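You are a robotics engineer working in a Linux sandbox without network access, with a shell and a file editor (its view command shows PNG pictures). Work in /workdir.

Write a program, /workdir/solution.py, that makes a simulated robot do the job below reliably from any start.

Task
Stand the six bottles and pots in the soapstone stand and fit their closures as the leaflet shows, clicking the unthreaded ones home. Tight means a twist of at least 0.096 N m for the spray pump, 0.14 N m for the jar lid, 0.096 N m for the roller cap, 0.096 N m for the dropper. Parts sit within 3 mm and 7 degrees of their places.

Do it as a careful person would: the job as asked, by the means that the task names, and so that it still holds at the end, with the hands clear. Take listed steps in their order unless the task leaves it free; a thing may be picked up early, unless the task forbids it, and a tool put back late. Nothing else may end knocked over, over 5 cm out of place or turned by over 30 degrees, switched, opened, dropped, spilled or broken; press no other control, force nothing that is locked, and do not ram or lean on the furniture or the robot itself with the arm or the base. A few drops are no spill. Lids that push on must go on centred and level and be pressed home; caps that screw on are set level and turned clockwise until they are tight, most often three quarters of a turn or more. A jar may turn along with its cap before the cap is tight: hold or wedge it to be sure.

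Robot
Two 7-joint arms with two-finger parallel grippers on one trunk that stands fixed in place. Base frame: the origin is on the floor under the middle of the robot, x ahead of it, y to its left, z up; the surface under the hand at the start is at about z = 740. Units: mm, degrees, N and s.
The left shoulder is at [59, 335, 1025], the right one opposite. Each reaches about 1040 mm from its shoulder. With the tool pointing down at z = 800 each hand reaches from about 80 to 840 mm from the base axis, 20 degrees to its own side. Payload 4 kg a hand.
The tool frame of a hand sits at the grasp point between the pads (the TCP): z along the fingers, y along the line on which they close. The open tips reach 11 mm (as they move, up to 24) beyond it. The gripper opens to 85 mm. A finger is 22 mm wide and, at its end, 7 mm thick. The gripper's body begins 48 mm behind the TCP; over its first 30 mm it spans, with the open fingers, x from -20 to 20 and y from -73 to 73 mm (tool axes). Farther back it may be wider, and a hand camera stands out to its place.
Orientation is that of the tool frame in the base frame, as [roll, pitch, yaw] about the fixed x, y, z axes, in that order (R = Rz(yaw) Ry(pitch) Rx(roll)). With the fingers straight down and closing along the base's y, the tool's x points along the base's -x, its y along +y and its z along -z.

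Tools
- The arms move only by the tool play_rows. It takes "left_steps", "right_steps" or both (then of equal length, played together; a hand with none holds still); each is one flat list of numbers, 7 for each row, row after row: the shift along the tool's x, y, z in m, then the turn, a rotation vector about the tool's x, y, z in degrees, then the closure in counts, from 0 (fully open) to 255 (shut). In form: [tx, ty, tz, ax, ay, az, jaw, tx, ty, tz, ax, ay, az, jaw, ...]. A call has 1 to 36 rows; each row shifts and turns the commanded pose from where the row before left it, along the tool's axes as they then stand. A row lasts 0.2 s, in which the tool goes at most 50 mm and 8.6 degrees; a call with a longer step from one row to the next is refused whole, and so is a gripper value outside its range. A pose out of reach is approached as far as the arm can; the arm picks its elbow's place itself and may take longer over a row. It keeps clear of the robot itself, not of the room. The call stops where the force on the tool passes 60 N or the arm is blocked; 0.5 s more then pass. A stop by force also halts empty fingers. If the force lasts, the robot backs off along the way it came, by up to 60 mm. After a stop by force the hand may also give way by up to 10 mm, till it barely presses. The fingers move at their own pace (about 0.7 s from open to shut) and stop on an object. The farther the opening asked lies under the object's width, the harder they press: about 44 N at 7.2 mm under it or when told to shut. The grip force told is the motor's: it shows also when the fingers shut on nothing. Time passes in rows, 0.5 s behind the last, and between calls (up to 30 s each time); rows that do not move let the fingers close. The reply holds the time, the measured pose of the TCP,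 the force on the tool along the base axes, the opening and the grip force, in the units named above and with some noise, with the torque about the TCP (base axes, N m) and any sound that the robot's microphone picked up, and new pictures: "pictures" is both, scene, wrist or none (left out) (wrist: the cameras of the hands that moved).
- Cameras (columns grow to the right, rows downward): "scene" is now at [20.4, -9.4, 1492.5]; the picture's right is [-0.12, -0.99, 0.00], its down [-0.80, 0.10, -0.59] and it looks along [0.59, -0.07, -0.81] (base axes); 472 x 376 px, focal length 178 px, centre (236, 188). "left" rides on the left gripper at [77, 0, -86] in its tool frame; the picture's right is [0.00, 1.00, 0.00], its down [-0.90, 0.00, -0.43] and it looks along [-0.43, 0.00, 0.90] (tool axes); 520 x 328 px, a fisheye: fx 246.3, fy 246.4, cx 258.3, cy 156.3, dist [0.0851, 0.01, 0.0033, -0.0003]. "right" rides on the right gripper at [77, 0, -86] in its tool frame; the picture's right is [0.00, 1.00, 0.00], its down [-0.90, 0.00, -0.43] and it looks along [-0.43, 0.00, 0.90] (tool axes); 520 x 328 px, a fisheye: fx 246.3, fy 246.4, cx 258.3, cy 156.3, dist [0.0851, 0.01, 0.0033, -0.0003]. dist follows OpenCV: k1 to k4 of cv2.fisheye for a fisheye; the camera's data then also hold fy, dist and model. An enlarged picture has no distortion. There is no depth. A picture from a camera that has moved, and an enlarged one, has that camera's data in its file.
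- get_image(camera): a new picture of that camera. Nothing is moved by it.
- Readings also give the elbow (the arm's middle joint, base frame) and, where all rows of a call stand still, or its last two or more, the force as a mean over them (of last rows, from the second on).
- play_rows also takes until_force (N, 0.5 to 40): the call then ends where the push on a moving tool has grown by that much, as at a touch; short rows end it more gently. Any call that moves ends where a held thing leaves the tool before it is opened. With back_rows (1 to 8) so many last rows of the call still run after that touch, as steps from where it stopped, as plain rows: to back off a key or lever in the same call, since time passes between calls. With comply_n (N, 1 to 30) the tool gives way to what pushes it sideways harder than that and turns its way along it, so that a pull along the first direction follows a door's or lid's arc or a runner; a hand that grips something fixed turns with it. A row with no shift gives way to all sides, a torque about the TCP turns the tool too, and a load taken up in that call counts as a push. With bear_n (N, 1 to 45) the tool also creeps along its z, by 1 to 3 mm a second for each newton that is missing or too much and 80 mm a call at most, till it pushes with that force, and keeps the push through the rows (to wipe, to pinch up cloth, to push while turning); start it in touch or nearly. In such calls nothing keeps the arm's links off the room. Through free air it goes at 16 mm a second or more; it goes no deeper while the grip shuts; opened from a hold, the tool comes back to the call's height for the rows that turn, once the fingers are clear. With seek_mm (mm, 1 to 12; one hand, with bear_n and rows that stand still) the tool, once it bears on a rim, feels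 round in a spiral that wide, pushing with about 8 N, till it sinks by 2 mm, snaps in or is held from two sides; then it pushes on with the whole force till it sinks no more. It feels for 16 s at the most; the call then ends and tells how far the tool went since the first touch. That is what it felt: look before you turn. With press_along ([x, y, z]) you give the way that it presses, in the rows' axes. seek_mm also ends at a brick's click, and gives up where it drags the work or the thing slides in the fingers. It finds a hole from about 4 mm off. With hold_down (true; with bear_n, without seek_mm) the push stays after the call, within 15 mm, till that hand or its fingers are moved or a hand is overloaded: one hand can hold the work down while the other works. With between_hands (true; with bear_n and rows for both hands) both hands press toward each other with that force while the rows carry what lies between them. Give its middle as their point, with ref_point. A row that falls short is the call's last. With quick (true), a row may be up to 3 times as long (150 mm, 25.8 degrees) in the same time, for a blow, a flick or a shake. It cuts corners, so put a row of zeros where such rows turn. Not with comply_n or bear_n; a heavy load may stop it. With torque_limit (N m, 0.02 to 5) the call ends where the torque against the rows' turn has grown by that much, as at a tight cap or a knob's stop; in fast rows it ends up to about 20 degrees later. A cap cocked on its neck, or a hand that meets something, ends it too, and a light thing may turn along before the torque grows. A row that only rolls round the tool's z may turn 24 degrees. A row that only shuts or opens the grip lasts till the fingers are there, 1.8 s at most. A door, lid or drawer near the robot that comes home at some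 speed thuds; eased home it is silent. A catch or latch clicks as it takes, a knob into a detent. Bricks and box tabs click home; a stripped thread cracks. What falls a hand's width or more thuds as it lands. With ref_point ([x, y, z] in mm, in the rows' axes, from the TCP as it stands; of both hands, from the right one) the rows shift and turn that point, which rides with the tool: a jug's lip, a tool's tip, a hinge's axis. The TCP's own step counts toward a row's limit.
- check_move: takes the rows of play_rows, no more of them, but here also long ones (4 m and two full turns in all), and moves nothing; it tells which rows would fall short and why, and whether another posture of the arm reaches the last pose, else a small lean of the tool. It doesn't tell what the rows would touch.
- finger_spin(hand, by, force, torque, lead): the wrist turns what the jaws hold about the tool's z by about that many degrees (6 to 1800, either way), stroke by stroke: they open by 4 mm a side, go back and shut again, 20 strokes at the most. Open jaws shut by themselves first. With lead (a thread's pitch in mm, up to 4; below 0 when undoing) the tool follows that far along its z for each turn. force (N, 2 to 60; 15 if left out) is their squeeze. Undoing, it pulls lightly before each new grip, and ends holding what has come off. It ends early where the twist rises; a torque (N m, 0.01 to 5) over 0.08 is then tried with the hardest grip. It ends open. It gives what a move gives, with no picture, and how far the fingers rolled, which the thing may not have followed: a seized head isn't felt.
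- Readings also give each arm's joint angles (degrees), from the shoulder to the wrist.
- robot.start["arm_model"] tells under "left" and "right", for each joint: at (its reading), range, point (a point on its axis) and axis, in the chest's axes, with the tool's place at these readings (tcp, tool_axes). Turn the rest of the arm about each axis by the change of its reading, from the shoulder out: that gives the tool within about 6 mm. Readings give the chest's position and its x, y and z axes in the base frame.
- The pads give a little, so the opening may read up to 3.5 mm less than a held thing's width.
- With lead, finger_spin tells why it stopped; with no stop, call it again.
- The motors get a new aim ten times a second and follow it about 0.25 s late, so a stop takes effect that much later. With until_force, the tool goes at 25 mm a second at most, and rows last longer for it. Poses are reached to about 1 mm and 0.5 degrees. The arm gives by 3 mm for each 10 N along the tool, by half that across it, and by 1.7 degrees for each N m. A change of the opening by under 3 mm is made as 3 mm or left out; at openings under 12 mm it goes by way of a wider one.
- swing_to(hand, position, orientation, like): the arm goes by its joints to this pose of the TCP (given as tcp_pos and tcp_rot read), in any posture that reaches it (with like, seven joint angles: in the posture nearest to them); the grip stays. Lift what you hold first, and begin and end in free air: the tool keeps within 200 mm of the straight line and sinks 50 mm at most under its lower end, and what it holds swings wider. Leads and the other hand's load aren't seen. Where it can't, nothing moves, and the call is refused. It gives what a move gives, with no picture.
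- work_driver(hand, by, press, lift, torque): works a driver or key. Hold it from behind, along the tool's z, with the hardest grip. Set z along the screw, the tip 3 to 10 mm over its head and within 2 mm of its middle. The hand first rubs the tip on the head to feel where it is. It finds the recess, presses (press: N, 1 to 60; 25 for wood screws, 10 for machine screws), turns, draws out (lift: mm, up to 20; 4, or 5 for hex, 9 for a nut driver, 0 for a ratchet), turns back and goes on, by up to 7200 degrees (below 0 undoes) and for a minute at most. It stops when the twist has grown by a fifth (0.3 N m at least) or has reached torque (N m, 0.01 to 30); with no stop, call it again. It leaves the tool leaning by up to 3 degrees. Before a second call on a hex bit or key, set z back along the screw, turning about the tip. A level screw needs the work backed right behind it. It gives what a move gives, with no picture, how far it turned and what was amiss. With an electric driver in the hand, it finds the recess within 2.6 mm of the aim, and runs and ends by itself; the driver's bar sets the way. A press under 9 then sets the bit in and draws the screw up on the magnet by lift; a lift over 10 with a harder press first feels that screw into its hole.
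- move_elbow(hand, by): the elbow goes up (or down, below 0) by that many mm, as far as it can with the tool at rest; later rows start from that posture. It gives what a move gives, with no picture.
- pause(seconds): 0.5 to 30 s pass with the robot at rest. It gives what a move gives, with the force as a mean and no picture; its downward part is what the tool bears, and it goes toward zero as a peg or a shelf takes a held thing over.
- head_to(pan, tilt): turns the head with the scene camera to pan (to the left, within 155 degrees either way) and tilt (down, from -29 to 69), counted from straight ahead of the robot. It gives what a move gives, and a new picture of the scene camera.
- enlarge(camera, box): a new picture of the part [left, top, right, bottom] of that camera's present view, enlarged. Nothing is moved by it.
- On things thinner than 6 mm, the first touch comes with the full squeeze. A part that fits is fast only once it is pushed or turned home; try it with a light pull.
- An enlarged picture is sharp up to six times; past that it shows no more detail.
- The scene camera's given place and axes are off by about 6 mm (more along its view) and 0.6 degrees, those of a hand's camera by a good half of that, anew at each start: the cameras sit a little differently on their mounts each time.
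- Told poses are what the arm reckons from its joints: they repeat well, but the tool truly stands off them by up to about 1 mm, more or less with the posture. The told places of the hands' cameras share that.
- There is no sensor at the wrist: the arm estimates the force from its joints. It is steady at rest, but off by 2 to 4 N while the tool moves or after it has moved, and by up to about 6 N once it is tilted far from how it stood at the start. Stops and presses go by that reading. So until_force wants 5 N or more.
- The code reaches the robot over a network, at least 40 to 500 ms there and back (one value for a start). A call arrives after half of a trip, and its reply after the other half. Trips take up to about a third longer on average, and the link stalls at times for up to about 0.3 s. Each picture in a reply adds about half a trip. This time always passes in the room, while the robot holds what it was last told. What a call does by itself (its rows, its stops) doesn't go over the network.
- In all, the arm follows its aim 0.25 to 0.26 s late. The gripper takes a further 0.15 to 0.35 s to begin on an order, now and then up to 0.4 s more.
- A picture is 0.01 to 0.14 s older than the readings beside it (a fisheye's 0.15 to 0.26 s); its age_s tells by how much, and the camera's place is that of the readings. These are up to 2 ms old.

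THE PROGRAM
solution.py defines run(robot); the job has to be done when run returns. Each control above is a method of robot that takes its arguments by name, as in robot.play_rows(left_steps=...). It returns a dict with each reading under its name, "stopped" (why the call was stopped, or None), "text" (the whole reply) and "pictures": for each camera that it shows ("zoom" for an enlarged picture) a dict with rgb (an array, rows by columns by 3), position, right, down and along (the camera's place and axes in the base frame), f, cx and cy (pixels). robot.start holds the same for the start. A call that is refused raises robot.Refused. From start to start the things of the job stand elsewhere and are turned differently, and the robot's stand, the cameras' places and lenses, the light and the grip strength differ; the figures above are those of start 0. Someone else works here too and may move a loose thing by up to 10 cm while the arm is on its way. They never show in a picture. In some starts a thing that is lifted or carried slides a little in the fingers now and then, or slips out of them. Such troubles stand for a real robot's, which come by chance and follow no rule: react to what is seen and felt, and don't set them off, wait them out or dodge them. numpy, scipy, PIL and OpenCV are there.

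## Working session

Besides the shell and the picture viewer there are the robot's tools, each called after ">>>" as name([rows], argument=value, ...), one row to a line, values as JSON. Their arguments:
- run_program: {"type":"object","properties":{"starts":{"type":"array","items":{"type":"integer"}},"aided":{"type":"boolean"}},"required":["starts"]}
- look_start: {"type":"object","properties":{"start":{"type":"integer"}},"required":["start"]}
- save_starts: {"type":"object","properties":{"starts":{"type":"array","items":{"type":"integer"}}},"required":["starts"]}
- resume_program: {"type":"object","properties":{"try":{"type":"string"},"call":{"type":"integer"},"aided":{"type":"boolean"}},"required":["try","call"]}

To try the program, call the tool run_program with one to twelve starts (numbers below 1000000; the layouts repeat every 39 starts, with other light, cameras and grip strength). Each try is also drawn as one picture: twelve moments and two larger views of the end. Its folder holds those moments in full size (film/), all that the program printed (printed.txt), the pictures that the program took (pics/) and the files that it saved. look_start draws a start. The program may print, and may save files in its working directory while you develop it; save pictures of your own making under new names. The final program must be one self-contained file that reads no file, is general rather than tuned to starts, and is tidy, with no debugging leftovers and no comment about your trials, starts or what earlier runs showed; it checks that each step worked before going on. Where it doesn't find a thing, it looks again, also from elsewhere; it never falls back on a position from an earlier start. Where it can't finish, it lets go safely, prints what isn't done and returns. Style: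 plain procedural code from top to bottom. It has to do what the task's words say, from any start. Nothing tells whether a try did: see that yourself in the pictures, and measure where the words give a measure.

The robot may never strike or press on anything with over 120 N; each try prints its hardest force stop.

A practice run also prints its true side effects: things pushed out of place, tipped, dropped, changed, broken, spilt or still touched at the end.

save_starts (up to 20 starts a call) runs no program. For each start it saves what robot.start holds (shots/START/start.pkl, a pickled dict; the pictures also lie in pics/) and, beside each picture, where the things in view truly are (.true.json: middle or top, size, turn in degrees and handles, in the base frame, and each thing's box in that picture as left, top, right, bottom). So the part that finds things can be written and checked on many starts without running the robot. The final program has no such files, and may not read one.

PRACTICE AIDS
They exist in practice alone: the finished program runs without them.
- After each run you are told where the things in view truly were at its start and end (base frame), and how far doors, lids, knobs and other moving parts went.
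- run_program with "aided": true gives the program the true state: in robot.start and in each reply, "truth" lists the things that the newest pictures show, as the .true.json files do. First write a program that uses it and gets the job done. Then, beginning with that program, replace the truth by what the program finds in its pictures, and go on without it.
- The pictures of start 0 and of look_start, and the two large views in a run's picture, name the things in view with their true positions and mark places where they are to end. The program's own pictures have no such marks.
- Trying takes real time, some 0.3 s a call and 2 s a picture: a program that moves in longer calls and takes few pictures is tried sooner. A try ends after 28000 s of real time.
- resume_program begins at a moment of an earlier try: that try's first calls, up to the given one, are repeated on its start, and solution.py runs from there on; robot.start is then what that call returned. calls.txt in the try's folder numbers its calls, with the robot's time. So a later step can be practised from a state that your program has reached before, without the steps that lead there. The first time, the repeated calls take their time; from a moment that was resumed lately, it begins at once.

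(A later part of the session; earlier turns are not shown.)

```bash
cd /workdir; cat src/b_shapes.py
```

```text
def bottle(half, shoulder, neck, height):
    """Outline of a square bottle as rings (height, half width, corner radius)."""
    corner = 0.48 * half
    return [(0, half - 2, corner - 1), (2, half, corner), (shoulder - 4.5, half, corner),
            (shoulder - 1.3, half - 1.4, corner), (shoulder, neck, neck), (height, neck, neck)]


def lathed(*profile):
    """Outline of a round thing from (height, radius) pairs."""
    return [(z, r, r) for z, r in profile]


PARTS = {
    "almond oil bottle": dict(rings=bottle(16, 54.5, 8.6, 68), mouth=(68, 6)),
    "roller bottle": dict(rings=bottle(13, 59.5, 8.1, 72), mouth=(72, 6)),
    "rose water bottle": dict(rings=bottle(18, 72.5, 8.6, 86), mouth=(86, 6)),
    "powder shaker": dict(rings=bottle(21, 51, 16.7, 62), mouth=(62, 14.3)),
    "kohl pot": dict(rings=bottle(15, 32, 7.7, 40), mouth=(40, 4.1)),
    "cream jar": dict(rings=bottle(24, 23.7, 21.2, 34), mouth=(34, 18)),
    "spray pump": dict(rings=lathed((0, 1.5), (54, 1.5), (59, 4.3), (62, 4.3), (62, 13), (77.3, 13), (79.5, 11),
                                    (79.5, 10), (85, 10), (86, 9), (86, 2), (94, 2))),
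    "spray nozzle": dict(rings=lathed((0, 7.5), (12.5, 7.5), (14, 6.2)), mouth=(0, 3)),
    "spray cap": dict(rings=lathed((0, 13), (24, 13), (26, 11.3)), mouth=(0, 11)),
    "roller ball insert": dict(rings=lathed((0, 4.3), (1.5, 5.7), (7, 5.7), (7, 8.5), (9.5, 8.5), (9.5, 7.25),
                                            (16.5, 7.25), (18.3, 5.5), (18.3, 4.2), (20, 3), (21, 0.8))),
    "roller cap": dict(rings=lathed((0, 11.8), (28.3, 11.8), (30, 10.3)), mouth=(0, 10)),
    "dropper": dict(rings=lathed((0, 1.5), (10, 3.2), (46, 3.2), (46, 12.4), (62, 12.4), (64, 10.5), (64, 8),
                                 (66, 8), (68, 6.3), (82, 7), (88.5, 5), (90, 3))),
    "inner disc": dict(rings=lathed((0, 17), (3, 18), (3, 20.5), (5, 20.5), (5, 5.8), (13, 5.8), (14, 5))),
    "jar lid": dict(rings=lathed((0, 25), (22, 25), (24, 23.3)), mouth=(0, 22.5)),
    "kohl stick": dict(rings=lathed((0, 1.1), (2, 1.5), (20, 1.5), (24, 3.6), (28, 3.6), (28, 7.2), (41, 7.2),
                                    (44.5, 4), (49.5, 5), (55, 0.3))),
    "sifter": dict(rings=lathed((0, 13), (1.5, 14), (6, 14), (6, 17), (13, 17), (14, 16.2))),
    "shaker cap": dict(rings=lathed((0, 21), (20, 21), (22, 19.4)), mouth=(0, 18)),
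}
SLEEVES = {"long sleeve": (78, 8.8, 4.7), "middle sleeve": (62, 8.6, 4), "short sleeve": (32, 8, 4),
           "ring": (10, 10.2, 6.2)}
PARTS.update({name: dict(rings=lathed((0, radius), (high, radius)), mouth=(high, bore))
              for name, (high, radius, bore) in SLEEVES.items()})

# A colour is a stretch between two tints, taken against the stand's, and a tolerance.
WHITE = (0.01, 0.07, 0.06, -0.02, 0.05)
GOLD = (0.08, -0.62, 0.3, -1.0, 0.1)
WOOD = (0.12, -0.2, 0.22, -0.36, 0.06)
COLOURS = {"almond oil bottle": (0.45, -0.3, 0.6, -0.9, 0.08), "roller bottle": (-0.12, 0.45, -0.45, 0.85, 0.15),
           "rose water bottle": (0.4, 0.18, 0.62, 0.28, 0.08), "powder shaker": (0.17, -0.7, 0.4, -1.8, 0.12),
           "kohl pot": (0, 0.1, 0.04, 0.03, 0.12), "cream jar": (0.02, 0.05, 0.07, -0.15, 0.05), "spray pump": WHITE,
           "spray nozzle": (0.85, 0.36, 1.35, 0.65, 0.13), "spray cap": (0.17, 0.13, 0.25, 0.09, 0.05),
           "roller ball insert": WHITE, "roller cap": (-0.08, 0.1, 0.08, -0.02, 0.06), "dropper": (0, 0.1, 0.04, 0.03, 0.12),
           "inner disc": (-0.22, -0.15, -0.36, -0.27, 0.06), "jar lid": GOLD, "kohl stick": GOLD, "sifter": WHITE,
           "shaker cap": (0.42, -0.3, 0.75, -0.9, 0.09), "label": (0.03, -0.08, 0.14, -0.22, 0.07),
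           "towel": (0.15, 0.2, 0.8, 0.3, 0.085), **dict.fromkeys(SLEEVES, WOOD)}
LABELLED = ("almond oil bottle", "roller bottle", "rose water bottle", "powder shaker", "kohl pot")
DARK = ("kohl pot", "dropper")
POINTED = ("kohl stick", "roller ball insert")
MIRRORING = ("roller cap",)
SLEEVED = {"spray pump": "long sleeve", "dropper": "middle sleeve", "kohl stick": "short sleeve", "roller ball insert": "ring"}
POCKETS = {"almond oil bottle": (82, 38), "roller bottle": (0, 38), "rose water bottle": (-82, 38),
           "powder shaker": (82, -30), "kohl pot": (0, -30), "cream jar": (-82, -30)}
# Stretches along its axis by which each part may be gripped.
GRIPS = {"almond oil bottle": [(2, 50), (56, 68)], "roller bottle": [(2, 55), (61, 72)],
         "rose water bottle": [(2, 68), (74, 86)], "powder shaker": [(2, 46), (53, 62)],
         "kohl pot": [(2, 27), (33, 40)], "cream jar": [(2, 19), (25, 34)], "spray pump": [(62, 77)],
         "spray nozzle": [(0, 12.5)], "spray cap": [(0, 24)], "roller ball insert": [(7, 16.5)],
         "roller cap": [(0, 28)], "dropper": [(46, 62)], "inner disc": [(6.3, 13), (1, 5)], "jar lid": [(0, 22)],
         "kohl stick": [(28, 41)], "sifter": [(6, 13)], "shaker cap": [(0, 20)]}
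# In the leaflet's order: what each closure goes on, its height on that when home, and its twist in N m if threaded.
SEATS = {"spray pump": ("rose water bottle", 11, 0.096), "spray nozzle": ("spray pump", 87, 0),
         "spray cap": ("spray pump", 79, 0), "roller ball insert": ("roller bottle", 65, 0),
         "roller cap": ("roller bottle", 61, 0.096), "dropper": ("almond oil bottle", 9, 0.096),
         "inner disc": ("cream jar", 30, 0), "jar lid": ("cream jar", 25, 0.14), "kohl stick": ("kohl pot", 12, 0),
         "sifter": ("powder shaker", 56, 0), "shaker cap": ("powder shaker", 53, 0)}
STAND = {"half": (125, 70), "high": 23, "depth": 13}
BOARD = {"half": (150, 140), "high": 10, "rim": 4}
TOWEL = {"high": 62, "rounds": [f"towel {number}" for number in range(14)]}
LEAFLET = {"half": 210, "high": 310, "lean": 12}


def prism(pose, half_x, half_y, low, high, corner=0.0):
    """A rounded box along a pose's z, as one row: axes, centre, half sizes, corner radius."""
    centre = placed(pose, [0, 0, (low + high) / 2])
    return np.r_[pose[:3, :3].ravel(), centre, half_x, half_y, (high - low) / 2, corner]


def prism_distance(points, prisms):
    """Signed distances of points (..., n, 3) from prisms (..., 16)."""
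    axes = prisms[..., :9].reshape(prisms.shape[:-1] + (3, 3))
    local = np.abs((points - prisms[..., None, 9:12]) @ axes) - prisms[..., None, 12:15]
    corner = prisms[..., None, 15]
    x, y, z = local[..., 0] + corner, local[..., 1] + corner, local[..., 2]
    side = np.hypot(np.maximum(x, 0), np.maximum(y, 0)) + np.minimum(np.maximum(x, y), 0) - corner
    return np.hypot(np.maximum(side, 0), np.maximum(z, 0)) + np.minimum(np.maximum(side, z), 0)


def blocked(points, directions, prisms, margin=0.0):
    """Which rays from points along directions run into one of the prisms."""
    if len(prisms) == 0:
        return np.zeros(len(points), bool)
    axes, half = prisms[:, :9].reshape(-1, 3, 3), prisms[:, None, 12:15] + margin
    start, way = (points - prisms[:, None, 9:12]) @ axes, directions @ axes + 1e-9
    ends = (-half - start) / way, (half - start) / way
    near, far = np.minimum(*ends).max(axis=2), np.maximum(*ends).min(axis=2)
    radius = (np.linalg.norm(prisms[:, 12:14] - prisms[:, 15:], axis=1) + prisms[:, 15] + margin)[:, None]
    start, way = start[..., :2], way[..., :2]
    speed = (way * way).sum(axis=2) + 1e-12
    middle = -(start * way).sum(axis=2) / speed
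    spread = middle ** 2 - ((start * start).sum(axis=2) - radius ** 2) / speed
    chord = np.sqrt(np.maximum(spread, 0))
    near, far = np.maximum(np.maximum(near, middle - chord), 0), np.minimum(np.minimum(far, middle + chord), 1)
    return ((spread > 0) & (far > near)).any(axis=0)


def part_prisms(name, pose):
    if name == "stand":
        return [prism(pose, *STAND["half"], -STAND["high"], 0)]
    stack = []
    rings = PARTS[name]["rings"]
    for below, above in zip(rings[:-1], rings[1:]):
        _, half, corner = max(below, above, key=lambda ring: ring[1])
        if above[0] - below[0] < 0.1:
            continue
        if stack and abs(stack[-1][2] - half) < 1.7:
            stack[-1][1:] = [above[0], *max(stack[-1][2:], [half, corner])]
        else:
            stack.append([below[0], above[0], half, corner])
    return [prism(pose, half, half, low, high, corner) for low, high, half, corner in stack]


def ring_points(rings):
    """Points round each ring, the outward directions there and the length that each point stands for."""
    rings = np.array(rings, float)
    flat, corner = (rings[:, 1] - rings[:, 2])[:, None, None], rings[:, 2, None, None]
    square = flat.max() > 0
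    bends = np.radians(np.linspace(0, 90, 6) if square else np.arange(0, 90, 7.5))
    outward, offsets = np.c_[np.cos(bends), np.sin(bends)], np.ones((len(bends), 2))
    if square:
        outward = np.r_[outward, np.tile([0, 1], (6, 1))]
        offsets = np.r_[offsets, np.c_[np.linspace(1, -1, 8)[1:-1], np.ones(6)]]
    quarters = [turn([0, 0, 90 * k])[:2, :2].T for k in range(4)]
    outward, offsets = (np.concatenate([rows @ quarter for quarter in quarters]) for rows in (outward, offsets))
    level = np.broadcast_to(rings[:, 0, None, None], (len(rings), len(outward), 1))
    points = np.concatenate([flat * offsets + corner * outward, level], axis=2)
    lengths = np.linalg.norm(np.roll(points, 1, axis=1) - np.roll(points, -1, axis=1), axis=2) / 2
    return points, np.c_[outward, np.zeros(len(outward))], lengths


def prepare_shape(shape):
    """Add to a shape the surface points and normals that drawing and fitting it need."""
    rings = np.array(shape["rings"], float)
    points, outward, lengths = ring_points(rings)
    rise = np.diff(points, axis=0)
    sides = unit(outward * rise[..., 2:] - UP * (rise * outward).sum(axis=2, keepdims=True))
    cap = np.broadcast_to(UP, (1,) + outward.shape)
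    shape.update(rings=rings, points=points, outward=outward, lengths=lengths, height=rings[-1, 0],
                 normals=np.concatenate([-cap, sides, cap]), radius=rings[:, 1].max(),
                 square=bool((rings[:, 1] > rings[:, 2]).any()))
    fine = np.arange(0.25, shape["height"], 0.5)
    shape["middle"] = UP * np.average(fine, weights=np.interp(fine, rings[:, 0], rings[:, 1]) ** 2)
    below, above = shape["normals"][:-1], shape["normals"][1:]
    shape["folds"] = np.degrees(np.arctan2(above[..., 2], (above * outward).sum(axis=2))
                                - np.arctan2(below[..., 2], (below * outward).sum(axis=2)))
    hull = cv2.convexHull(np.r_[rings[:, [1, 0]], rings[:, [1, 0]] * [-1, 1]].astype(np.float32))[:, 0]
    shape["rests"] = [float(np.degrees(np.arctan2(run[1], run[0]))) for at, run in zip(hull, np.roll(hull, -1, axis=0) - hull)
                      if run[1] >= 0 and run @ run > 30 and 0.15 < (shape["middle"][1:] - at) @ run / (run @ run) < 0.9]
    shape["extent"] = np.linalg.norm(points - shape["middle"], axis=2).max()
    levels = np.linspace(0.03, 0.97, 14) * shape["height"]
    slices = np.stack([levels] + [np.interp(levels, rings[:, 0], rings[:, k]) for k in (1, 2)], axis=1)
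    shape["skin"] = np.concatenate([points[:, ::4], ring_points(slices)[0][:, ::4]]).reshape(-1, 3)
    shape["core"] = np.array([prism(np.eye(4), half - 0.3, half - 0.3, a[0] + 0.2, b[0] - 0.2, corner - 0.3)
                              for a, b in zip(rings[:-1], rings[1:]) if b[0] - a[0] > 0.5
                              for half, corner in [min(a[1:], b[1:], key=lambda ring: ring[0])]])


def tip_reach(opening):
    """How far the fingertips stand out beyond the TCP at an opening."""
    return np.sqrt(57.5 ** 2 - (opening / 2 - 5.7) ** 2) - 33


def box_points(pose, half_x, half_y, low, high):
    steps = np.linspace(-1, 1, 6)
    grid = np.stack(np.meshgrid(steps, steps, steps), axis=-1).reshape(-1, 3)
    shell = grid[np.abs(grid).max(axis=1) == 1]
    return placed(pose, shell * [half_x, half_y, (high - low) / 2] + [0, 0, (low + high) / 2])


def link_box(start, end, half_x, half_y):
    """A finger link between two points (y, z) of the tool frame."""
    run = np.subtract(end, start)
    rotation = turn([np.degrees(np.arctan2(-run[0], run[1])), 0, 0])
    return frame(rotation, [0, *start]), half_x, half_y, -half_y, np.linalg.norm(run) + half_y


def gripper_boxes(opening):
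    """The hand in its tool frame as boxes; the first four are the fingers' ends."""
    tip, gap = tip_reach(opening), opening / 2
    swing = np.radians(43) * (1 - opening / 85.3)
    knuckle = np.array([30.6 + 31.8 * np.cos(swing - 0.13), -83.5 + 31.8 * np.sin(swing - 0.13)])
    boxes = []
    for half_x, near, far, low, high in ((11, 0, 7.3, -38, 0), (7, 7, 14, -38, -4), (12, 1, 20, -52, -37)):
        boxes += [(frame(np.eye(3), [0, side * (gap + (near + far) / 2), tip]), half_x, (far - near) / 2, low, high)
                  for side in (1, -1)]
    for side in (np.array([1, 1]), np.array([-1, 1])):
        boxes.append(link_box(knuckle * side, [gap + 25.5, tip - 51] * side, 15, 7))
        boxes.append(link_box([13.2, -77.5] * side, [gap + 7.5, tip - 44.5] * side, 19.5, 6.5))
        boxes.append((frame(np.eye(3), [0, 22 * side[0], 0]), 16, 22, -98, -47))
    for yaw in (0, 45, 90, 135):
        boxes.append((frame(turn([0, 0, yaw]), [0, 0, 0]), 37, 15, -150, -97))
    boxes.append((frame(np.eye(3), [-44, 0, 0]), 12, 17, -122, -78))
    boxes.append((frame(turn([0, -25.4, 0]), [81, 0, -99]), 14, 14, -14, 14))
    boxes.append((frame(np.eye(3), [52, 0, 0]), 18, 6, -128, -100))
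    boxes += [(frame(np.eye(3), [57, y, 0]), 23, 24, -164, -136) for y in (-23, 23)]
    return boxes


def nearest(poses, clusters, prisms, far=30.0):
    """Least distance, up to far, between prisms and each cluster of points carried by each pose."""
    gaps = np.full((len(poses), len(clusters)), far)
    centres = clusters.mean(axis=1)
    radii = np.linalg.norm(clusters - centres[:, None], axis=2).max(axis=1)
    reach = (np.linalg.norm(centres, axis=1) + radii).max()
    prisms = prisms[prism_distance(poses[:, :3, 3], prisms).min(axis=1) < reach + far]
    if len(prisms):
        middles = (centres @ poses[:, :3, :3].transpose(0, 2, 1) + poses[:, None, :3, 3]).reshape(-1, 3)
        rough = prism_distance(middles, prisms).reshape(len(prisms), len(poses), -1) - radii
        which, pose, cluster = np.nonzero(rough < far)
        for at in range(0, len(which), 2000):
            w, p, c = which[at:at + 2000], pose[at:at + 2000], cluster[at:at + 2000]
            points = clusters[c] @ poses[p, :3, :3].transpose(0, 2, 1) + poses[p, None, :3, 3]
            np.minimum.at(gaps, (p, c), prism_distance(points, prisms[w]).min(axis=1))
    return gaps


def hand_points(opening):
    return np.array([box_points(*box) for box in gripper_boxes(opening)])


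def arm_balls(hand, joints):
    """Centres of a chain of balls that fills the arm from the shoulder to the gripper."""
    points = forward(hand, np.asarray(joints, float))[0]
    corners = points[:, [1, 3, 5, 6]]
    return np.concatenate([corners[:, i, None] + np.linspace(0, 1, count)[:, None] *
                           (corners[:, i + 1] - corners[:, i])[:, None] for i, count in enumerate((9, 9, 6))], axis=1)
```

```bash
cd /workdir; cat src/h_track.py src/g_look.py
```

```text
def close_views(hand, centre, radius, count, skip=(), distance=215, facing=UP):
    """Enlarged views of a place from several directions, all more or less toward a given one."""
    engage(hand)
    mount = CAMERAS[hand]["mount"][:3, 3]
    rays = [turn(UP * side) @ turn([0, slant, 0]) @ UP for side in range(0, 360, 30) for slant in (18, 32, 44)]
    hidden = np.array([blocked(ball(centre, radius / 2)[:5], np.tile(distance * ray, (5, 1)), obstacles(skip=skip)).mean()
                       for ray in rays])
    grips = [hand_down(yaw, lean) for yaw in range(0, 360, 30) for lean in (0, 20, 40)]
    poses = np.array([frame(grip, centre + distance * ray - grip @ mount) for ray in rays for grip in grips])
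    rays, hidden = np.repeat(rays, len(grips), axis=0), np.repeat(hidden, len(grips))
    pixels = lens_pixels(hand, (ball(centre, radius) - poses[:, None, :3, 3]) @ poses[:, :3, :3])
    usable = np.nonzero(((pixels > [45, 6]) & (pixels < [475, 196])).all(axis=(1, 2)) & (rays @ facing > 0.35))[0]
    prisms = obstacles(hand)
    usable = usable[nearest(poses[usable], carried(hand), prisms).min(axis=1) > 22]
    poses, rays, hidden = poses[usable], rays[usable], hidden[usable]
    joints, cost = best_postures(hand, poses, angles(hand), prisms)
    cost += 5 * hidden + np.abs(rays[:, 2] - 0.82) * 3
    views, apart = [], np.full(len(poses), 55.0)
    for _ in range(count + 3):
        price = cost + np.abs(joints - angles(hand)).max(axis=1) / 45 - apart / 9
        if len(views) == count or not np.isfinite(price).any():
            break
        k = price.argmin()
        cost[k] = np.inf
        try:
            travel(hand, poses[k], joints[k])
        except Setback:
            cost[np.abs(joints - joints[k]).max(axis=1) < 25] += 3
            continue
        settle()
        views.append(photograph(hand, ball(centre, radius)))
        apart = np.minimum(apart, np.degrees(np.arccos(np.clip(rays @ rays[k], -1, 1))))
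    if len(views) < 2:
        raise Setback(f"the {hand} hand can't look at {centre.round()}")
    return views


def nearer_hand(place):
    """The hand to use at a place: the one that is out already, if it reaches well."""
    def span(hand):
        return np.linalg.norm(place[:2] - ARMS[hand]["point"][1, :2])

    busy = [hand for hand in HANDS if np.linalg.norm(tool(hand)[:3, 3] - REST[hand]) > 20 and span(hand) < 700]
    return min(busy or HANDS, key=span)


def bounds(name, pose):
    """Middle and radius of a ball round a thing."""
    shape = PARTS[name]
    return placed(pose, UP * shape["height"] / 2), np.hypot(shape["height"] / 2, 1.1 * shape["radius"])


def lettering(name, pose, views):
    """How much a bottle's side -y looks lettered; not a number if the views hardly show it."""
    half, top = PARTS[name]["radius"], PARTS[name]["rings"][2, 0]
    patch = np.stack(np.broadcast_arrays(np.linspace(-0.5, 0.5, 30) * half, -half, np.linspace(0.56, 0.86, 20)[:, None] * top), axis=-1)
    points = placed(pose, patch).reshape(-1, 3)
    total = weight = 0.0
    for view in views:
        eye, pixels = view["pose"][:3, 3], project(view, points)
        shown = inside(view, pixels) & ~blocked(points, eye - points, screens(view, name))
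        facing = max(0, -pose[:3, 1] @ unit(eye - points.mean(axis=0)) - 0.15) * (shown.mean() > 0.8)
        grey = np.log(sample(colours(view), pixels)[:, 0].reshape(20, 30) / np.float32(16) + 10)
        strokes = np.abs(grey - cv2.blur(grey, (7, 1))) > 0.05
        total += facing * (strokes.mean() + 0.5 * likeness("label", hues(view, pixels)).mean())
        weight += facing
    return total / weight if weight > 0.08 else np.nan


def turned_to_label(name, pose, views):
    """The pose of a standing bottle, turned so that its label is on the side -y; unseen sides are looked at if need be."""
    sides = [pose @ frame(turn(UP * spin), [0, 0, 0]) for spin in range(0, 360, 90)]
    centre, radius = bounds(name, pose)
    scores = [lettering(name, side, views) for side in sides]
    for k, facing in enumerate(-side[:3, 1] for side in sides):
        if np.isnan(scores[k]) and np.nan_to_num(scores).max() < 0.42:
            try:
                views = views + close_views(nearer_hand(centre), centre, radius + 12, 2, [name, "stand"], facing=facing)
            except Setback:
                continue
            scores = [lettering(name, side, views) for side in sides]
    note("label", name, np.array(scores))
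    return sides[np.nan_to_num(scores, nan=0.38).argmax()]


def plausible(name):
    """The merit from which a part counts as seen."""
    return 0.1 if name in MIRRORING else 0.18


def forget(name):
    LAST[name] = placed(POSES.pop(name), PARTS[name]["middle"])


def grounded(name, pose):
    """A part's pose put right in height, if it is all but on the ground."""
    ground = np.array([ROOM["fixtures"][key] for key in ("table", *ROOM["boards"])] + part_prisms("stand", POSES["stand"]))
    gap = prism_distance(placed(pose, PARTS[name]["skin"]), ground).min()
    lying = -4 < gap < (0 if name in SLEEVED and pose[2, 2] > 0.9 else 3)
    return shifted(pose, UP * (np.clip(gap, -0.7, 0.7) - gap)) if lying else pose


def inspect(name):
    """Look closely at a loose part where it is thought to be and note its best pose there; returns the merit."""
    centre, radius = bounds(name, POSES[name])
    views = close_views(nearer_hand(centre), centre, radius + 12, 4, [name])
    found = [refined(name, POSES[name], views), search_at(name, placed(POSES[name], PARTS[name]["middle"]), views, count=8)]
    if SLEEVED.get(name) in POSES and np.linalg.norm(POSES[SLEEVED[name]][:2, 3] - centre[:2]) < 12:
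        found.append(search_sleeve(name, views))
    score, pose = max(found, key=lambda pair: pair[0])
    note("inspect", name, score, pose, [f[0] for f in found])
    POSES[name] = grounded(name, pose)
    if name in LABELLED and score > plausible(name) and pose[2, 2] > 0.9:
        POSES[name] = turned_to_label(name, POSES[name], views)
    return score


def review(views):
    """Forget the loose parts that some views don't show where they were, and look in them for all that is missing."""
    for name in [name for name in GRIPS if name in POSES and name not in DONE]:
        shown = views_of(POSES[name][:3, 3], views, 5)
        if sum(match_edges(name, POSES[name], view, 1)["seen"] for view in shown) > 2.5 and \
                refined(name, POSES[name], shown)[0] < 0.4 * plausible(name):
            note("review drops", name)
            forget(name)
    return search([name for name in PARTS if name not in POSES], views)


def confirm(name, doubts, tried):
    """Look closely at the places where a part may be, adding them to those tried; True once it is seen."""
    poses = [POSES.pop(name)] if name in POSES else []
    for pose in poses + [pose for part, pose in doubts if part == name][:3]:
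        if all(np.linalg.norm(bounds(name, pose)[0] - bounds(name, earlier)[0]) > 10 for _, earlier in tried):
            POSES[name] = pose
            try:
                score = inspect(name)
            except Setback:
                score = 0.0
            if score > 1.4 * plausible(name):
                return True
            tried.append((score, POSES.pop(name)))
    return False


def hunt(name, doubts=()):
    """Look for a part: round where it was last known, then all over the table, and again from other sides."""
    tried = []
    if confirm(name, doubts, tried):
        return
    for yaw in [None] * (name in LAST) + [35, -35, 0]:
        if yaw is None:
            place = np.array([*LAST[name][:2], ROOM["top"] + 20])
            views = close_views(nearer_hand(place), place, 118, 5, distance=345)
        else:
            views = [view for hand in HANDS for view in survey(hand, yaw)]
        doubts = review(views)
        note("hunt", name, yaw, POSES.get(name), [pose for part, pose in doubts if part == name])
        if confirm(name, doubts, tried):
            return
        score, pose = max(tried, key=lambda pair: pair[0], default=(0, None))
        if yaw is not None and score > plausible(name):
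            POSES[name] = pose
            return
    raise Setback(f"the {name} is nowhere to be seen")


def locate(name):
    """Make sure of a loose part's pose."""
    if name in POSES and inspect(name) < plausible(name):
        forget(name)
    if name not in POSES:
        hunt(name)


def check_stand():
    """See that the stand is where it was; if it isn't, look for it nearby and note that all in it has moved along."""
    def sought(pose, shown):
        pose = fit("stand", pose, shown, (14, 9, 5, 2.5, 1.2), (15, 15, 0.2, 0.02, 0.02, 8))
        return support("stand", pose, shown)[0], pose

    was = POSES["stand"]
    views = close_views(nearer_hand(was[:3, 3]), was[:3, 3], 135, 3, ["stand", *DONE], 400)
    score, pose = sought(was, views)
    if score < 0.5:
        steps = range(-100, 101, 20)
        seeds = [was @ frame(turn(UP * spin), [x, y, 0]) for x, y, spin in itertools.product(steps, steps, (0, -12, 12))]
        likely = sorted((sought(seed, views[:1]) for seed in seeds), key=lambda pair: -pair[0])[:12]
        score, pose = max((sought(seed, views) for _, seed in likely), key=lambda pair: pair[0])
    note("stand", score, pose, was)
    if score > 0.5 and np.linalg.norm(corners(pose, STAND["half"]) - corners(was, STAND["half"]), axis=1).max() > 3:
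        POSES.update({name: pose @ inverse(was) @ POSES[name] for name in ["stand", *DONE]})


def check_table(place):
    """Look over the half of the table round a place: its board may have slid, with all that is on it."""
    key, was = min(ROOM["boards"].items(), key=lambda entry: abs(entry[1][1, 3] - place[1]))
    views = survey("left" if was[1, 3] > ROOM["boards"][1 - key][1, 3] else "right")
    pose = seen_board(was, views)
    note("board", support("board", pose, views), support("board", was, views), pose[:3, 3] - was[:3, 3], turn_between(was, pose))
    moved = np.linalg.norm(corners(pose, BOARD["half"]) - corners(was, BOARD["half"]), axis=1).max()
    if moved > 2.5 and support("board", pose, views)[0] > support("board", was, views)[0]:
        POSES.update({name: pose @ inverse(was) @ POSES[name] for name in POSES
                      if name in PARTS and is_over(placed(POSES[name], PARTS[name]["middle"]), was, BOARD["half"])})
        note_board(key, pose)
    review(views)


def look_over(pan):
    """Find the table, calibrate both hands' cameras and find all things."""
    for hand in HANDS[::-1]:
        rest(hand)
    views = look_round(pan)
    find_room(views)
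    POSES.clear()
    POSES["stand"] = spot_stand(views)[1]
    views, sightings = [], []
    for hand in HANDS:
        engage(hand)
        close, wide = stand_views(hand), survey(hand)
        sightings += sight_stand(hand, close + wide)
        views += wide
    calibrate(sightings)
    for view in views:
        view["pose"] = true_pose(view)
    measure_room(views)
    find_towel(views)
    del ROOM["fixtures"]["unseen things"]
    doubts = search(list(PARTS), views)
    note("missing", [name for name in PARTS if name not in POSES])
    for name in [*SLEEVES, *GRIPS]:
        if name not in POSES:
            confirm(name, doubts, [])
    if any(name not in POSES for name in PARTS):
        doubts = review([view for hand in HANDS[::-1] for view in survey(hand, -35)])
        for name in [*SLEEVES, *GRIPS]:
            if name not in POSES:
                confirm(name, doubts, [])


def corners(pose, half):
    return placed(pose, [[x * half[0], y * half[1], 0] for x in (-1, 1) for y in (-1, 1)])


def stand_views(hand):
    """Views of the stand from sides and distances as unlike as the hand can reach."""
    centre = POSES["stand"][:3, 3]
    poses = np.array([viewpoint(hand, centre + turn(UP * yaw) @ [0, aside, 0], distance, yaw, lean)
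                      for yaw in range(0, 360, 30) for lean in (-10, 20, 50)
                      for distance, aside in ((260, 0), (340, 80), (340, -80))])
    prisms = obstacles(hand)
    joints, cost = best_postures(hand, poses, angles(hand), prisms)
    usable = np.nonzero((cost < 3) & (nearest(poses, carried(hand), prisms).min(axis=1) > 16))[0]
    traits = np.c_[poses[:, :3, 0], 1.5 * poses[:, :3, 2], (poses[:, :3, 3] - centre) / 200]
    chosen = list(usable[np.argsort(cost[usable])[:1]])
    while 0 < len(chosen) < min(7, len(usable)):
        novelty = np.linalg.norm(traits[usable, None] - traits[chosen], axis=2).min(axis=1)
        chosen.append(usable[np.argmax(novelty / (3 + cost[usable]))])
    views = []
    for k in sorted(chosen, key=lambda k: joints[k, 6] + joints[k, 4]):
        try:
            travel(hand, poses[k], joints[k])
        except Setback:
            continue
        settle()
        views.append(photograph(hand, corners(POSES["stand"], np.add(STAND["half"], 12))))
    return views


def sight_stand(hand, views):
    """The views that show the stand well, each with its pose before the camera; notes how the camera shows its colour."""
    sightings, shades = [], []
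    for view in views:
        if match_edges("stand", POSES["stand"], view, 2)["seen"] < 0.7:
            continue
        seeds = [(0, 0, 0)] if sightings else itertools.product((0, 180), (0, -18, 18), (0, -18, 18))
        tries = [POSES["stand"] @ frame(turn(UP * spin), [x, y, 0]) for spin, x, y in seeds]
        tries = [fit("stand", pose, [view], (14, 10, 6, 3), (15, 15, 4, 0.5, 0.5, 8)) for pose in tries]
        pose = max(tries, key=lambda guess: support("stand", guess, [view])[0])
        pose = fit("stand", pose, [view], (3, 2, 1.5, 1), (10, 10, 10, 2, 2, 2))
        if support("stand", pose, [view])[0] > 0.6:
            POSES["stand"] = level(pose)
            sightings.append((view, inverse(view["pose"]) @ pose))
            pixels = project(view, placed(pose, [[x, y, 0] for x in (-42, -38, 38, 42) for y in range(-50, 60, 5)]))
            shades.append(sample(view["rgb"], pixels[inside(view, pixels)]))
    if len(sightings) < 4:
        raise Setback(f"the {hand} camera does not see the stand well")
    CAMERAS[hand]["white"] = np.median(tint(np.concatenate(shades)), axis=0)
    return sightings


def calibrate(sightings):
    """Find the cameras' seats on their mounts and the joints' zeros with which all sightings agree on the stand's pose."""
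    rough = shifted(POSES["stand"], UP * (ROOM["top"] + STAND["high"] - POSES["stand"][2, 3]))

    def errors_of(values):
        POSES["stand"] = rough @ frame(turn(UP * values[3]), values[:3])
        errors = [values[2:3] / 0.4]
        for hand, own in zip(HANDS, values[4:].reshape(2, 13)):
            CAMERAS[hand]["fix"], ARMS[hand]["zeros"] = frame(turn(own[3:6]), own[:3]), own[6:].copy()
            errors.append(own / [2.5, 2.5, 5, 0.35, 0.35, 0.35, *[0.05] * 7])
        for view, seen in sightings:
            pose = true_pose(view) @ seen
            errors += [(pose - POSES["stand"])[:3, 3] / [0.2, 0.2, 0.3], turn_between(POSES["stand"], pose) / [0.2, 0.2, 0.07]]
        return np.concatenate(errors)

    errors_of(optimize.least_squares(errors_of, np.zeros(30), loss="soft_l1", f_scale=1.5).x)
    note("calibrated", POSES["stand"], *[ARMS[hand]["zeros"] for hand in HANDS])


def level(pose):
    return frame(turn(UP * np.degrees(np.arctan2(pose[1, 0], pose[0, 0]))), pose[:3, 3])


def survey(hand, yaw=0):
    """Overlapping views from above of the hand's half of the table."""
    engage(hand)
    middle = np.mean([pose[:3, 3] for pose in ROOM["boards"].values()], axis=0)
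    side = 1 if hand == "left" else -1
    views = []
    for column, y in enumerate(middle[1] + side * np.array([40, 235, 430])):
        for x in (middle[0] + np.array([-290, -150, -10, 110]))[::-1 if column % 2 else 1]:
            target = np.array([x, min(y, ROOM["high"][1] - 150), ROOM["top"]])
            try:
                travel(hand, viewpoint(hand, target, 350, yaw, np.interp(x, [330, 450], [8, 25])))
            except Setback:
                continue
            settle()
            views += [snap(hand, [left, 20, left + 170, 190]) for left in (93, 253)]
    return views


def seen_board(rough, views):
    return fit("board", rough, views, (30, 20, 12, 6, 3, 1.5), (30, 30, 0.1, 0.03, 0.03, 3))


def measure_room(views):
    """Correct by the hands' views where the boards, the walls and the leaflet are."""
    drift = np.zeros(3)
    for key, rough in ROOM["boards"].items():
        note_board(key, seen_board(rough, views))
        drift[:2] += (ROOM["boards"][key] - rough)[:2, 3] / 2
    for name in ("back wall", "left wall", "window sill"):
        ROOM["fixtures"][name][9:12] += drift
    ROOM.update(low=ROOM["low"] + drift[:2], high=ROOM["high"] + drift[:2])
    foot = fit("leaflet", shifted(ROOM["leaflet"], drift), views, (30, 20, 12, 6, 3, 1.5), (30, 30, 0.1, 0.05, 0.05, 2))
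    note_leaflet(foot, 2 if support("leaflet", foot, views)[0] > 0.15 else 12)


def look_round(pan):
    """The head camera's views of the table, with the head turned on by some angle."""
    ahead, tilt = NOW["head pan, tilt"]
    whole = make_view(call("head_to", pan=ahead + pan, tilt=tilt)["pictures"]["scene"])
    views = [whole]
    for y in (300, -100, -500):
        pixels = project(whole, ball(np.array([600, y, ROOM["top"]]), 330)[[0, 1, 3, 4]])
        box = np.clip([pixels.min(axis=0), pixels.max(axis=0)], 0, whole["rgb"].shape[1::-1])
        views.append(make_view(call("enlarge", camera="scene", box=box.astype(int).ravel().tolist())["pictures"]["zoom"]))
    return views


def begin(robot):
    LINK["robot"] = robot
    NOW.update(robot.start)
    learn_arms(robot.start)
    learn_cameras(robot.start)
    for shape in PARTS.values():
        prepare_shape(shape)
    ROOM.update(top=TABLE, boards={}, berths={}, fixtures={"trunk": block([-200, -200, 0], [90, 200, 1600]),
                                                           "table": block([150, -2000, 0], [2000, 2000, TABLE + 150]),
                                                           "shelf": block([-500, -2000, SHELF], [2000, 2000, 2500])})
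    JAWS.update(left=85, right=85)
    for hand in HANDS:
        note_berth(hand)
```

```bash
cd /workdir; cat src/g_find.py
```

```text
def hues(view, pixels):
    """For each of some pixels: its tint against the stand's, its brightness against the picture's, and its contrast."""
    if "hues" not in view:
        smooth = cv2.GaussianBlur(view["rgb"].astype(np.float32), (0, 0), 1.0)
        bright = np.log(smooth.max(axis=2) + 6)
        scale = view["f"] / max(view["pose"][2, 3] - ROOM["top"], 100)
        contrast = cv2.GaussianBlur(np.hypot(*np.gradient(bright)) * scale, (0, 0), 1.5 * scale)
        layers = [tint(smooth) - CAMERAS[view["hand"]]["white"], bright - np.percentile(bright[::8, ::8], 60), contrast]
        view["hues"] = cv2.resize((1000 * np.dstack(layers)).astype(np.int16), None, fx=0.5, fy=0.5, interpolation=cv2.INTER_AREA)
    return sample(view["hues"], pixels / 2) / np.float32(1000)


def likeness(name, hue):
    """From 0 to 1: how well hues agree with a thing's colour."""
    start, end = np.float32(COLOURS[name][:4]).reshape(2, 2)
    off, run = hue[..., :2] - start, end - start
    off = off - np.clip(off @ run / (run @ run), 0, 1)[..., None] * run
    alike = np.exp(-0.5 * (off * off).sum(axis=-1) / COLOURS[name][4] ** 2)
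    dark = np.clip((-0.3 - hue[..., 2]) / 0.35, 0, 1)
    if name in DARK:
        return alike * dark
    if name in MIRRORING:
        return alike * np.clip((hue[..., 3] - 0.03) / 0.06, 0, 1) * (1 - 0.7 * dark)
    return alike * (1 - dark) if COLOURS[name][4] < 0.055 else alike


def templates(name):
    """A thing's outline, thinned to few points, for each direction from which it may be seen."""
    shape = PARTS[name]
    if "templates" not in shape:
        table = []
        for pitch in np.arange(3.75, 180, 7.5):
            for spin in np.arange(5, 90, 10) if shape["square"] else [0]:
                edges = outline(name, shape["middle"] + 330 * turn(UP * spin) @ turn([0, pitch, 0]) @ UP)
                total = np.cumsum(edges["weights"])
                picks = np.searchsorted(total, (np.arange(44) + 0.5) / 44 * total[-1])
                table.append(np.c_[edges["points"], edges["outward"], edges["outer"]][picks])
        shape["templates"] = np.array(table).reshape(24, -1, 44, 7)
    return shape["templates"]


def attitudes(name):
    """The ways in which a thing may lie or stand, and which of them need nothing to lean on."""
    shape = PARTS[name]
    leaning = (68, 79, 100, 111, 122) if shape["height"] > 6 * shape["radius"] else range(15, 170, 15)
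    tilts = shape["rests"] + [tilt for tilt in leaning if np.abs(np.subtract(shape["rests"], tilt)).min() > 8]
    rotations = []
    for tilt in (0,) if name in SLEEVES else tilts:
        count = max(1, round(np.sin(np.radians(tilt)) * np.clip(0.7 * shape["height"], 24, 60)))
        spins = (0,) if not shape["square"] else (0, 15, 30, 45, 60, 75) if count == 1 else (0, 22, 45, 68)
        rotations += [(heading, tilt, spin) for heading in np.arange(count) * 360 / count for spin in spins]
    steady = [tilt in shape["rests"] and (spin == 0 or tilt % 180 == 0) for _, tilt, spin in rotations]
    return Rotation.from_euler("ZYZ", rotations, degrees=True).as_matrix(), np.array(steady)


def evidence(name, view, centre, radius):
    """Round a place, for sixteen outward directions: how much each spot looks like the thing's edge."""
    scale = view["f"] / np.linalg.norm(centre - view["pose"][:3, 3])
    cell, half = 1.3 * scale, int(radius / 1.3) + 2
    corner = project(view, centre) - cell * half
    pixels = corner + cell * np.stack(np.meshgrid(*[np.arange(2 * half)] * 2), axis=-1)
    picture = sample(cv2.GaussianBlur(colours(view), (0, 0), 0.35 * cell), pixels) / np.float32(16)
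    slack = 2 if PARTS[name]["extent"] < 24 else 3
    alike = cv2.GaussianBlur(likeness(name, hues(view, pixels)).astype(np.float32), (0, 0), 0.65 * slack)
    down, right = np.gradient(picture, axis=(0, 1))
    whole = (down ** 2 + right ** 2).sum(axis=2) + 1e-6
    slopes = np.gradient(alike)
    maps = np.zeros((2, 16, 2 * half, 2 * half), np.float32)
    for k, angle in enumerate(np.arange(8) * np.pi / 8):
        part = ((np.cos(angle) * right + np.sin(angle) * down) ** 2).sum(axis=2)
        edge = ((part / whole) ** 3 * part / (part + 50)).astype(np.float32)
        edge = cv2.GaussianBlur(cv2.dilate(edge, np.ones((slack, slack)), anchor=(slack - 2, slack - 2)), (0, 0), 0.4 * slack)
        fall = -1.5 * slack * (np.cos(angle) * slopes[1] + np.sin(angle) * slopes[0])
        maps[0, k], maps[0, k + 8], maps[1, k], maps[1, k + 8] = edge, edge, edge + fall, edge - fall
    return np.where(inside(view, pixels) & ~covered(view, name, pixels), maps, np.float32(0.5)), corner, cell


def covered(view, name, pixels, grow=0.0):
    """Which pixels of a view show the fingers or things other than the named one."""
    mask = np.zeros(view["rgb"].shape[:2], np.uint8)
    rows = screens(view, name)
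    for row in rows[inside(view, project(view, rows[:, 9:12]), -200)]:
        half, corner = row[12] + grow, row[15]
        ring = ring_points([(0, half, corner)])[0][0, ::3] * [1, (row[13] + grow) / half, 0]
        points = np.r_[ring + UP * (row[14] + grow), ring - UP * (row[14] + grow)] @ row[:9].reshape(3, 3).T + row[9:12]
        cv2.fillConvexPoly(mask, cv2.convexHull(np.clip(project(view, points), -3000, 3000).astype(np.int32)), 1)
    return sample(mask, pixels) > 0


def floors(place, radius):
    """The heights of what a thing near a place may rest on."""
    levels = []
    for pose, half in [(pose, BOARD["half"]) for pose in ROOM["boards"].values()] + [(POSES["stand"], STAND["half"])]:
        beyond = (np.abs(placed(inverse(pose), [*place[:2], 0])[:2]) - half).max()
        if beyond <= -radius:
            return [pose[2, 3]]
        if beyond < radius:
            levels += [pose[2, 3], (pose[2, 3] + ROOM["top"]) / 2]
    return levels + [ROOM["top"]]


def guesses(name, place, views, count):
    """The poses near a place at which a thing's outline agrees best with some views."""
    shape, table = PARTS[name], templates(name)
    rotations, steady = attitudes(name)
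    skin = shape["points"][:, ::4].reshape(-1, 3) - shape["middle"]
    centres = np.c_[np.tile(place[:2], (len(rotations), 1)), -(rotations[:, 2] @ skin.T).min(axis=1)]
    spread = np.arange(-6, 7) * np.clip(shape["extent"] / 11, 1.5, 3)
    levels = np.unique(floors(place, shape["extent"]))
    centres[:, 2] += levels[0]
    shifts = np.stack(np.meshgrid(spread, spread, levels - levels[0]), axis=-1).reshape(-1, 3)
    scores = np.zeros((len(rotations), len(shifts)), np.float32)
    middle = centres.mean(axis=0)
    for view in views:
        maps, corner, cell = evidence(name, view, middle, 1.25 * shape["extent"] + 0.5 * np.ptp(centres[:, 2]) + 28)
        eye = np.einsum("nij,ni->nj", rotations, unit(view["pose"][:3, 3] - centres))
        heading = np.degrees(np.arctan2(eye[:, 1], eye[:, 0])) % 360
        rest = heading % 90 if shape["square"] else 0 * heading
        edges = table[np.minimum(np.degrees(np.arccos(eye[:, 2])) // 7.5, 23).astype(int), (rest // 10).astype(int) % 9]
        turned = (rotations @ turn((heading - rest)[:, None] * UP)).transpose(0, 2, 1)
        points = (edges[..., :3] - shape["middle"]) @ turned + centres[:, None]
        pixels = project(view, points)
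        outward = project(view, points + edges[..., 3:6] @ turned) - pixels
        bins = np.round(np.arctan2(outward[..., 1], outward[..., 0]) * 8 / np.pi) % 16 + 16 * edges[..., 6]
        size = maps.shape[-1]
        cells = np.clip(np.round((pixels - corner) / cell), 0, size - 1)
        moves = np.round((project(view, middle + shifts) - project(view, middle)) / cell) @ [1, size]
        index = ((bins * size + cells[..., 1]) * size + cells[..., 0]).astype(np.int32)
        for column in index.T:
            scores += maps.take(column[:, None] + moves.astype(np.int32), mode="clip")
    best, poses = scores.max(axis=1) / 44 / len(views) + 0.1 * steady, []
    while len(poses) < count and np.isfinite(best.max()):
        k = best.argmax()
        poses.append((best[k], frame(rotations[k], centres[k] + shifts[scores[k].argmax()] - rotations[k] @ shape["middle"])))
        alike = rotations[:, :, 2] @ rotations[k, :, 2] > np.cos(np.radians(min(32, 900 / shape["height"])))
        if shape["square"]:
            alike &= np.abs(rotations[k, :, 0] @ rotations[:, :, :2]).max(axis=1) > 0.9
        best[alike] = -np.inf
    return poses


def rested(name, pose):
    """The nearest pose in which a thing lies flat on the table, a board or the stand; None if far from any."""
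    shape = PARTS[name]
    heading = np.degrees(np.arctan2(pose[1, 2], pose[0, 2]))
    tilt = min(shape["rests"], key=lambda rest: abs(rest - angle_between(pose[:3, 2], UP)), default=90)
    rotation = turn(unit(np.cross(UP, pose[:3, 2] + [1e-9, 0, 0])) * (tilt - angle_between(pose[:3, 2], UP))) @ pose[:3, :3]
    if shape["square"] and tilt % 180:
        choices = [turn(UP * heading) @ turn([0, tilt, 0]) @ turn(UP * spin) for spin in range(0, 360, 90)]
        rotation = max(choices, key=lambda choice: choice[:, 0] @ pose[:3, 0])
    centre = placed(pose, shape["middle"])
    flat = frame(rotation, centre - rotation @ shape["middle"])
    drop = placed(flat, shape["skin"])[:, 2].min() - floors(centre, 0)[0]
    return shifted(flat, -UP * drop) if abs(drop) < 6 and np.linalg.norm(turn_between(pose, flat)) < 28 else None


def merit(name, pose, views):
    """How much speaks for a pose: edges found and colours that agree, less those that are missing.

    The sides of a standing mirror look like the ground, so it is judged by its top."""
    total = length = 0.0
    for view in views:
        match = match_edges(name, pose, view, 1.2)
        near = np.exp(-(match["offsets"] / np.hypot(1.0, 0.7 * match["scale"])) ** 2)
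        found = near * np.clip((match["strength"] - 3) / 8, 0, 1) - 0.4
        if name in MIRRORING and pose[2, 2] > 0.9:
            weights = match["weights"] * np.where(match["points"][:, 2] > PARTS[name]["height"] - 0.5, 2.5, 0.2)
            total, length = total + weights @ found, length + weights.sum()
            continue
        within, without = (likeness(name, hues(view, match["pixels"] + match["normals"] * match["scale"] * step))
                           for step in (-1.5, 2.0))
        total += match["weights"] @ (found + 0.4 * match["outer"] * (within - without - 0.3))
        length += match["weights"] @ match["outer"]
    return total / (length + 40)


def refined(name, pose, views, reaches=(4, 3, 2, 1.5, 1.2)):
    """The merit and pose that a rough pose leads to; lying flat is favoured over leaning."""
    pose = fit(name, pose, views, reaches, (8, 8, 4) + ((0.2,) * 3 if name in SLEEVES else (12,) * 3))
    score, flat = merit(name, pose, views), rested(name, pose)
    if flat is not None:
        flat = fit(name, flat, views, (2.5, 1.5, 1.2), (8, 8, 0.5, 0.3, 0.3, 12))
        score, pose = max((score, pose), (merit(name, flat, views) + 0.06, flat), key=lambda pair: pair[0])
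    return score, pose


def views_of(place, views, count):
    """Some of the views that show a place, from directions as unlike as can be."""
    place = np.array([*place[:2], ROOM["top"] + 25])
    views = [view for view in views if inside(view, project(view, place), 4)]
    rays = [unit(view["pose"][:3, 3] - place) for view in views]
    worth = [ray[2] ** 2 * (1 if inside(view, project(view, ball(place, 35))).all() else 0.4)
             for ray, view in zip(rays, views)]
    chosen = []
    while len(chosen) < min(count, len(views)):
        chosen.append(max(range(len(views)), key=lambda k: worth[k] * min(
            [40] + [angle_between(rays[k], rays[other]) for other in chosen])))
    return [views[k] for k in dict.fromkeys(chosen)]


def search_at(name, place, views, least=0.0, count=6):
    """The merit and the best pose of a thing near a place."""
    views = views_of(place, views, 5)
    best = (-1.0, None)
    for score, pose in guesses(name, place, views[:4], count) if views else ():
        if score > least:
            best = max(best, refined(name, pose, views), key=lambda pair: pair[0])
            least = max(least, 0.8 * score)
    return best


def search_sleeve(name, views):
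    """The merit and the best pose of a thing standing in its sleeve."""
    sleeve = SLEEVED[name]
    views = views_of(POSES[sleeve][:3, 3], views, 5)
    shoulder = next(ring[0] for ring in PARTS[name]["rings"] if ring[1] > SLEEVES[sleeve][2] + 1)
    pose = fit(name, shifted(POSES[sleeve], UP * (SLEEVES[sleeve][0] - shoulder)), views, (3, 2, 1.2), (2, 2, 3, 2, 2, 2))
    return merit(name, pose, views), pose


def table_grid(step, height):
    """Points over the whole table at some height."""
    sides = [np.arange(low, high, step) for low, high in zip(ROOM["low"], ROOM["high"])]
    return np.stack(np.meshgrid(*sides, [ROOM["top"] + height], indexing="ij"), axis=-1)[:, :, 0]


def is_over(points, pose, half):
    return (np.abs(placed(inverse(pose), points)[..., :2]) < half).all(axis=-1)


def search_standing(name, views):
    """The merit and the best pose of a mirroring cap that stands, found by the round edge of its top."""
    step, (height, radius, _) = 1.5, PARTS[name]["rings"][-1]
    grid = table_grid(step, height)
    grid[..., 2] += BOARD["high"] * sum(is_over(grid, pose, BOARD["half"]) for pose in ROOM["boards"].values())
    x, y = np.meshgrid(*[np.arange(-10, 11) * step] * 2, indexing="ij")
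    ring = np.exp(-(np.hypot(x, y) - radius) ** 2 - 2j * np.arctan2(y, x))
    total, count = np.zeros(grid.shape[:2], complex), np.full(grid.shape[:2], 0.7)
    for view in views:
        shown = inside(view, project(view, grid))
        for box in ndimage.find_objects(shown.astype(int)) if shown.sum() > 2000 else ():
            pixels = project(view, grid[box])
            along_x, along_y = np.gradient(sample(colours(view), pixels) / 16, axis=(0, 1))
            slope, clear = along_x + 1j * along_y, shown[box] & ~covered(view, name, pixels, 2.5)
            total[box] += clear * (slope ** 2).sum(axis=2) / ((np.abs(slope) ** 2).sum(axis=2) + 12)
            count[box] += clear
    scores = ndimage.convolve(total / count, ring).real
    best = (-1.0, None)
    for _ in range(4):
        top = grid[np.unravel_index(scores.argmax(), scores.shape)]
        scores[np.linalg.norm(grid - top, axis=2) < 2 * radius] = -np.inf
        best = max(best, refined(name, frame(np.eye(3), top - UP * height), views_of(top, views, 5), (2, 1.2)),
                   key=lambda pair: pair[0])
    return best


def colour_votes(names, views, grid):
    """For each thing, the share of the views that show its colour at each point of a grid.

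    A pale or grey thing on the stand is told from it by its contrast."""
    points = grid.reshape(-1, 3)
    cells, shades = [], []
    for view in views:
        pixels = project(view, points)
        shown = np.nonzero(inside(view, pixels))[0]
        cells.append(shown[~covered(view, None, pixels[shown], 2.5)])
        shades.append(hues(view, pixels[cells[-1]]))
    cells, shades = np.concatenate(cells), np.concatenate(shades)
    counts = np.bincount(cells, minlength=len(points)) + 0.5
    unlike = np.where(is_over(points, POSES["stand"], np.add(STAND["half"], 4))[cells],
                      np.clip((shades[:, 3] - 0.02) / 0.04, 0, 1) * np.clip(np.hypot(*shades[:, :2].T) / 0.07, 0, 1), 1)
    return {name: (np.bincount(cells, likeness(name, shades) * unlike ** (np.hypot(*COLOURS[name][:2]) < 0.15), len(points))
                   / counts).reshape(grid.shape[:2]) for name in names}


def colour_spots(names, views):
    """For each thing, the places on the table where the views agree on its colour."""
    step = 3
    grid = table_grid(step, 19)
    behind, aside, _ = placed(inverse(ROOM["leaflet"]), grid).transpose(2, 0, 1)
    free = (behind < 0) | (np.abs(aside) > LEAFLET["half"] + 0.6 * behind)
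    grid[is_over(grid, POSES["stand"], STAND["half"]), 2] += 12
    in_pocket = sum(is_over(grid, home(name), PARTS[name]["radius"] + 8) for name in POCKETS if name not in DONE)
    on_board = sum(is_over(grid, pose, np.subtract(BOARD["half"], 16)) for pose in ROOM["boards"].values())
    on_towel = prism_distance(grid.reshape(-1, 3), towel_rounds()).min(axis=0, initial=99).reshape(free.shape) < 0
    spots = {}
    for name, votes in colour_votes(names, views, grid).items():
        votes *= free * np.where(on_towel, 0.3, 1)
        votes *= on_board if name in SLEEVES else np.where(in_pocket, 0.2, 1)
        shape = PARTS[name]
        found = []
        for size in {shape["radius"], max(shape["radius"], 0.5 * shape["height"] * shape["square"])}:
            near, wide = (ndimage.gaussian_filter(votes, 0.55 * size / step * k) for k in (1, 3))
            peak = near - 0.7 * wide
            tops = (peak == ndimage.maximum_filter(peak, 5)) & (peak > max(0.02, 0.2 * peak.max()))
            found += zip(peak[tops] / max(peak.max(), 1e-6), grid[tops, :2])
        spots[name] = []
        for _, place in sorted(found, key=lambda pair: -pair[0]):
            if all(np.linalg.norm(place - earlier) > 7 for earlier in spots[name]):
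                spots[name].append(place)
    return spots


def find_towel(views):
    """Note the crumpled towel as a heap of upright rounds."""
    step = 3
    grid = table_grid(step, 22)
    patches = blobs(ndimage.gaussian_filter(colour_votes(["towel"], views, grid)["towel"], 1) > 0.35, 1000)
    if patches:
        left = ndimage.binary_fill_holes(ndimage.binary_closing(patches[0], iterations=5) | patches[0])
        depth = step * ndimage.distance_transform_edt(left)
        for name in TOWEL["rounds"]:
            cell = np.unravel_index((depth * (left + 0.001)).argmax(), depth.shape)
            radius = depth[cell] + 3
            ROOM["fixtures"][name] = prism(frame(np.eye(3), [*grid[cell][:2], ROOM["top"]]), radius, radius,
                                           -TOWEL["high"], TOWEL["high"], radius)
            left &= np.linalg.norm(grid - grid[cell], axis=2) > radius


def overlap(name, pose):
    """How deep a thing at a pose would be inside the others."""
    rows = [row for thing, at in POSES.items() if thing not in (name, "stand") for row in part_prisms(thing, at)]
    shape = PARTS[name]
    points = placed(pose, np.r_[shape["skin"][::3], np.linspace(0, shape["height"], 12)[:, None] * UP])
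    return -prism_distance(points, np.array(rows)).min() if rows else -1.0


def search(names, views):
    """Look for things in views and note those found, the plainest first; returns the places left in doubt."""
    for enough, tries in ((0.42, 3), (0.3, 6), (0.18, 10)):
        found = []
        for name, places in colour_spots([name for name in names if name not in POSES], views).items():
            least = 0.45
            if SLEEVED.get(name) in POSES:
                found.append((*search_sleeve(name, views), name, True))
            if name in MIRRORING and tries > 3:
                found.append((*search_standing(name, views), name, False))
            for place in places[:tries]:
                found.append((*search_at(name, place, views, least), name, False))
                least = max(least, found[-1][0] + 0.15)
        found.sort(key=lambda entry: -entry[0] * PARTS[entry[2]]["radius"] ** 0.3)
        for score, pose, name, sleeved in found:
            if score > enough and name not in POSES and (sleeved or overlap(name, pose) < 3.5):
                POSES[name] = pose
    return [(name, pose) for score, pose, name, _ in found if name not in POSES and score > 0 and overlap(name, pose) < 6]
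```

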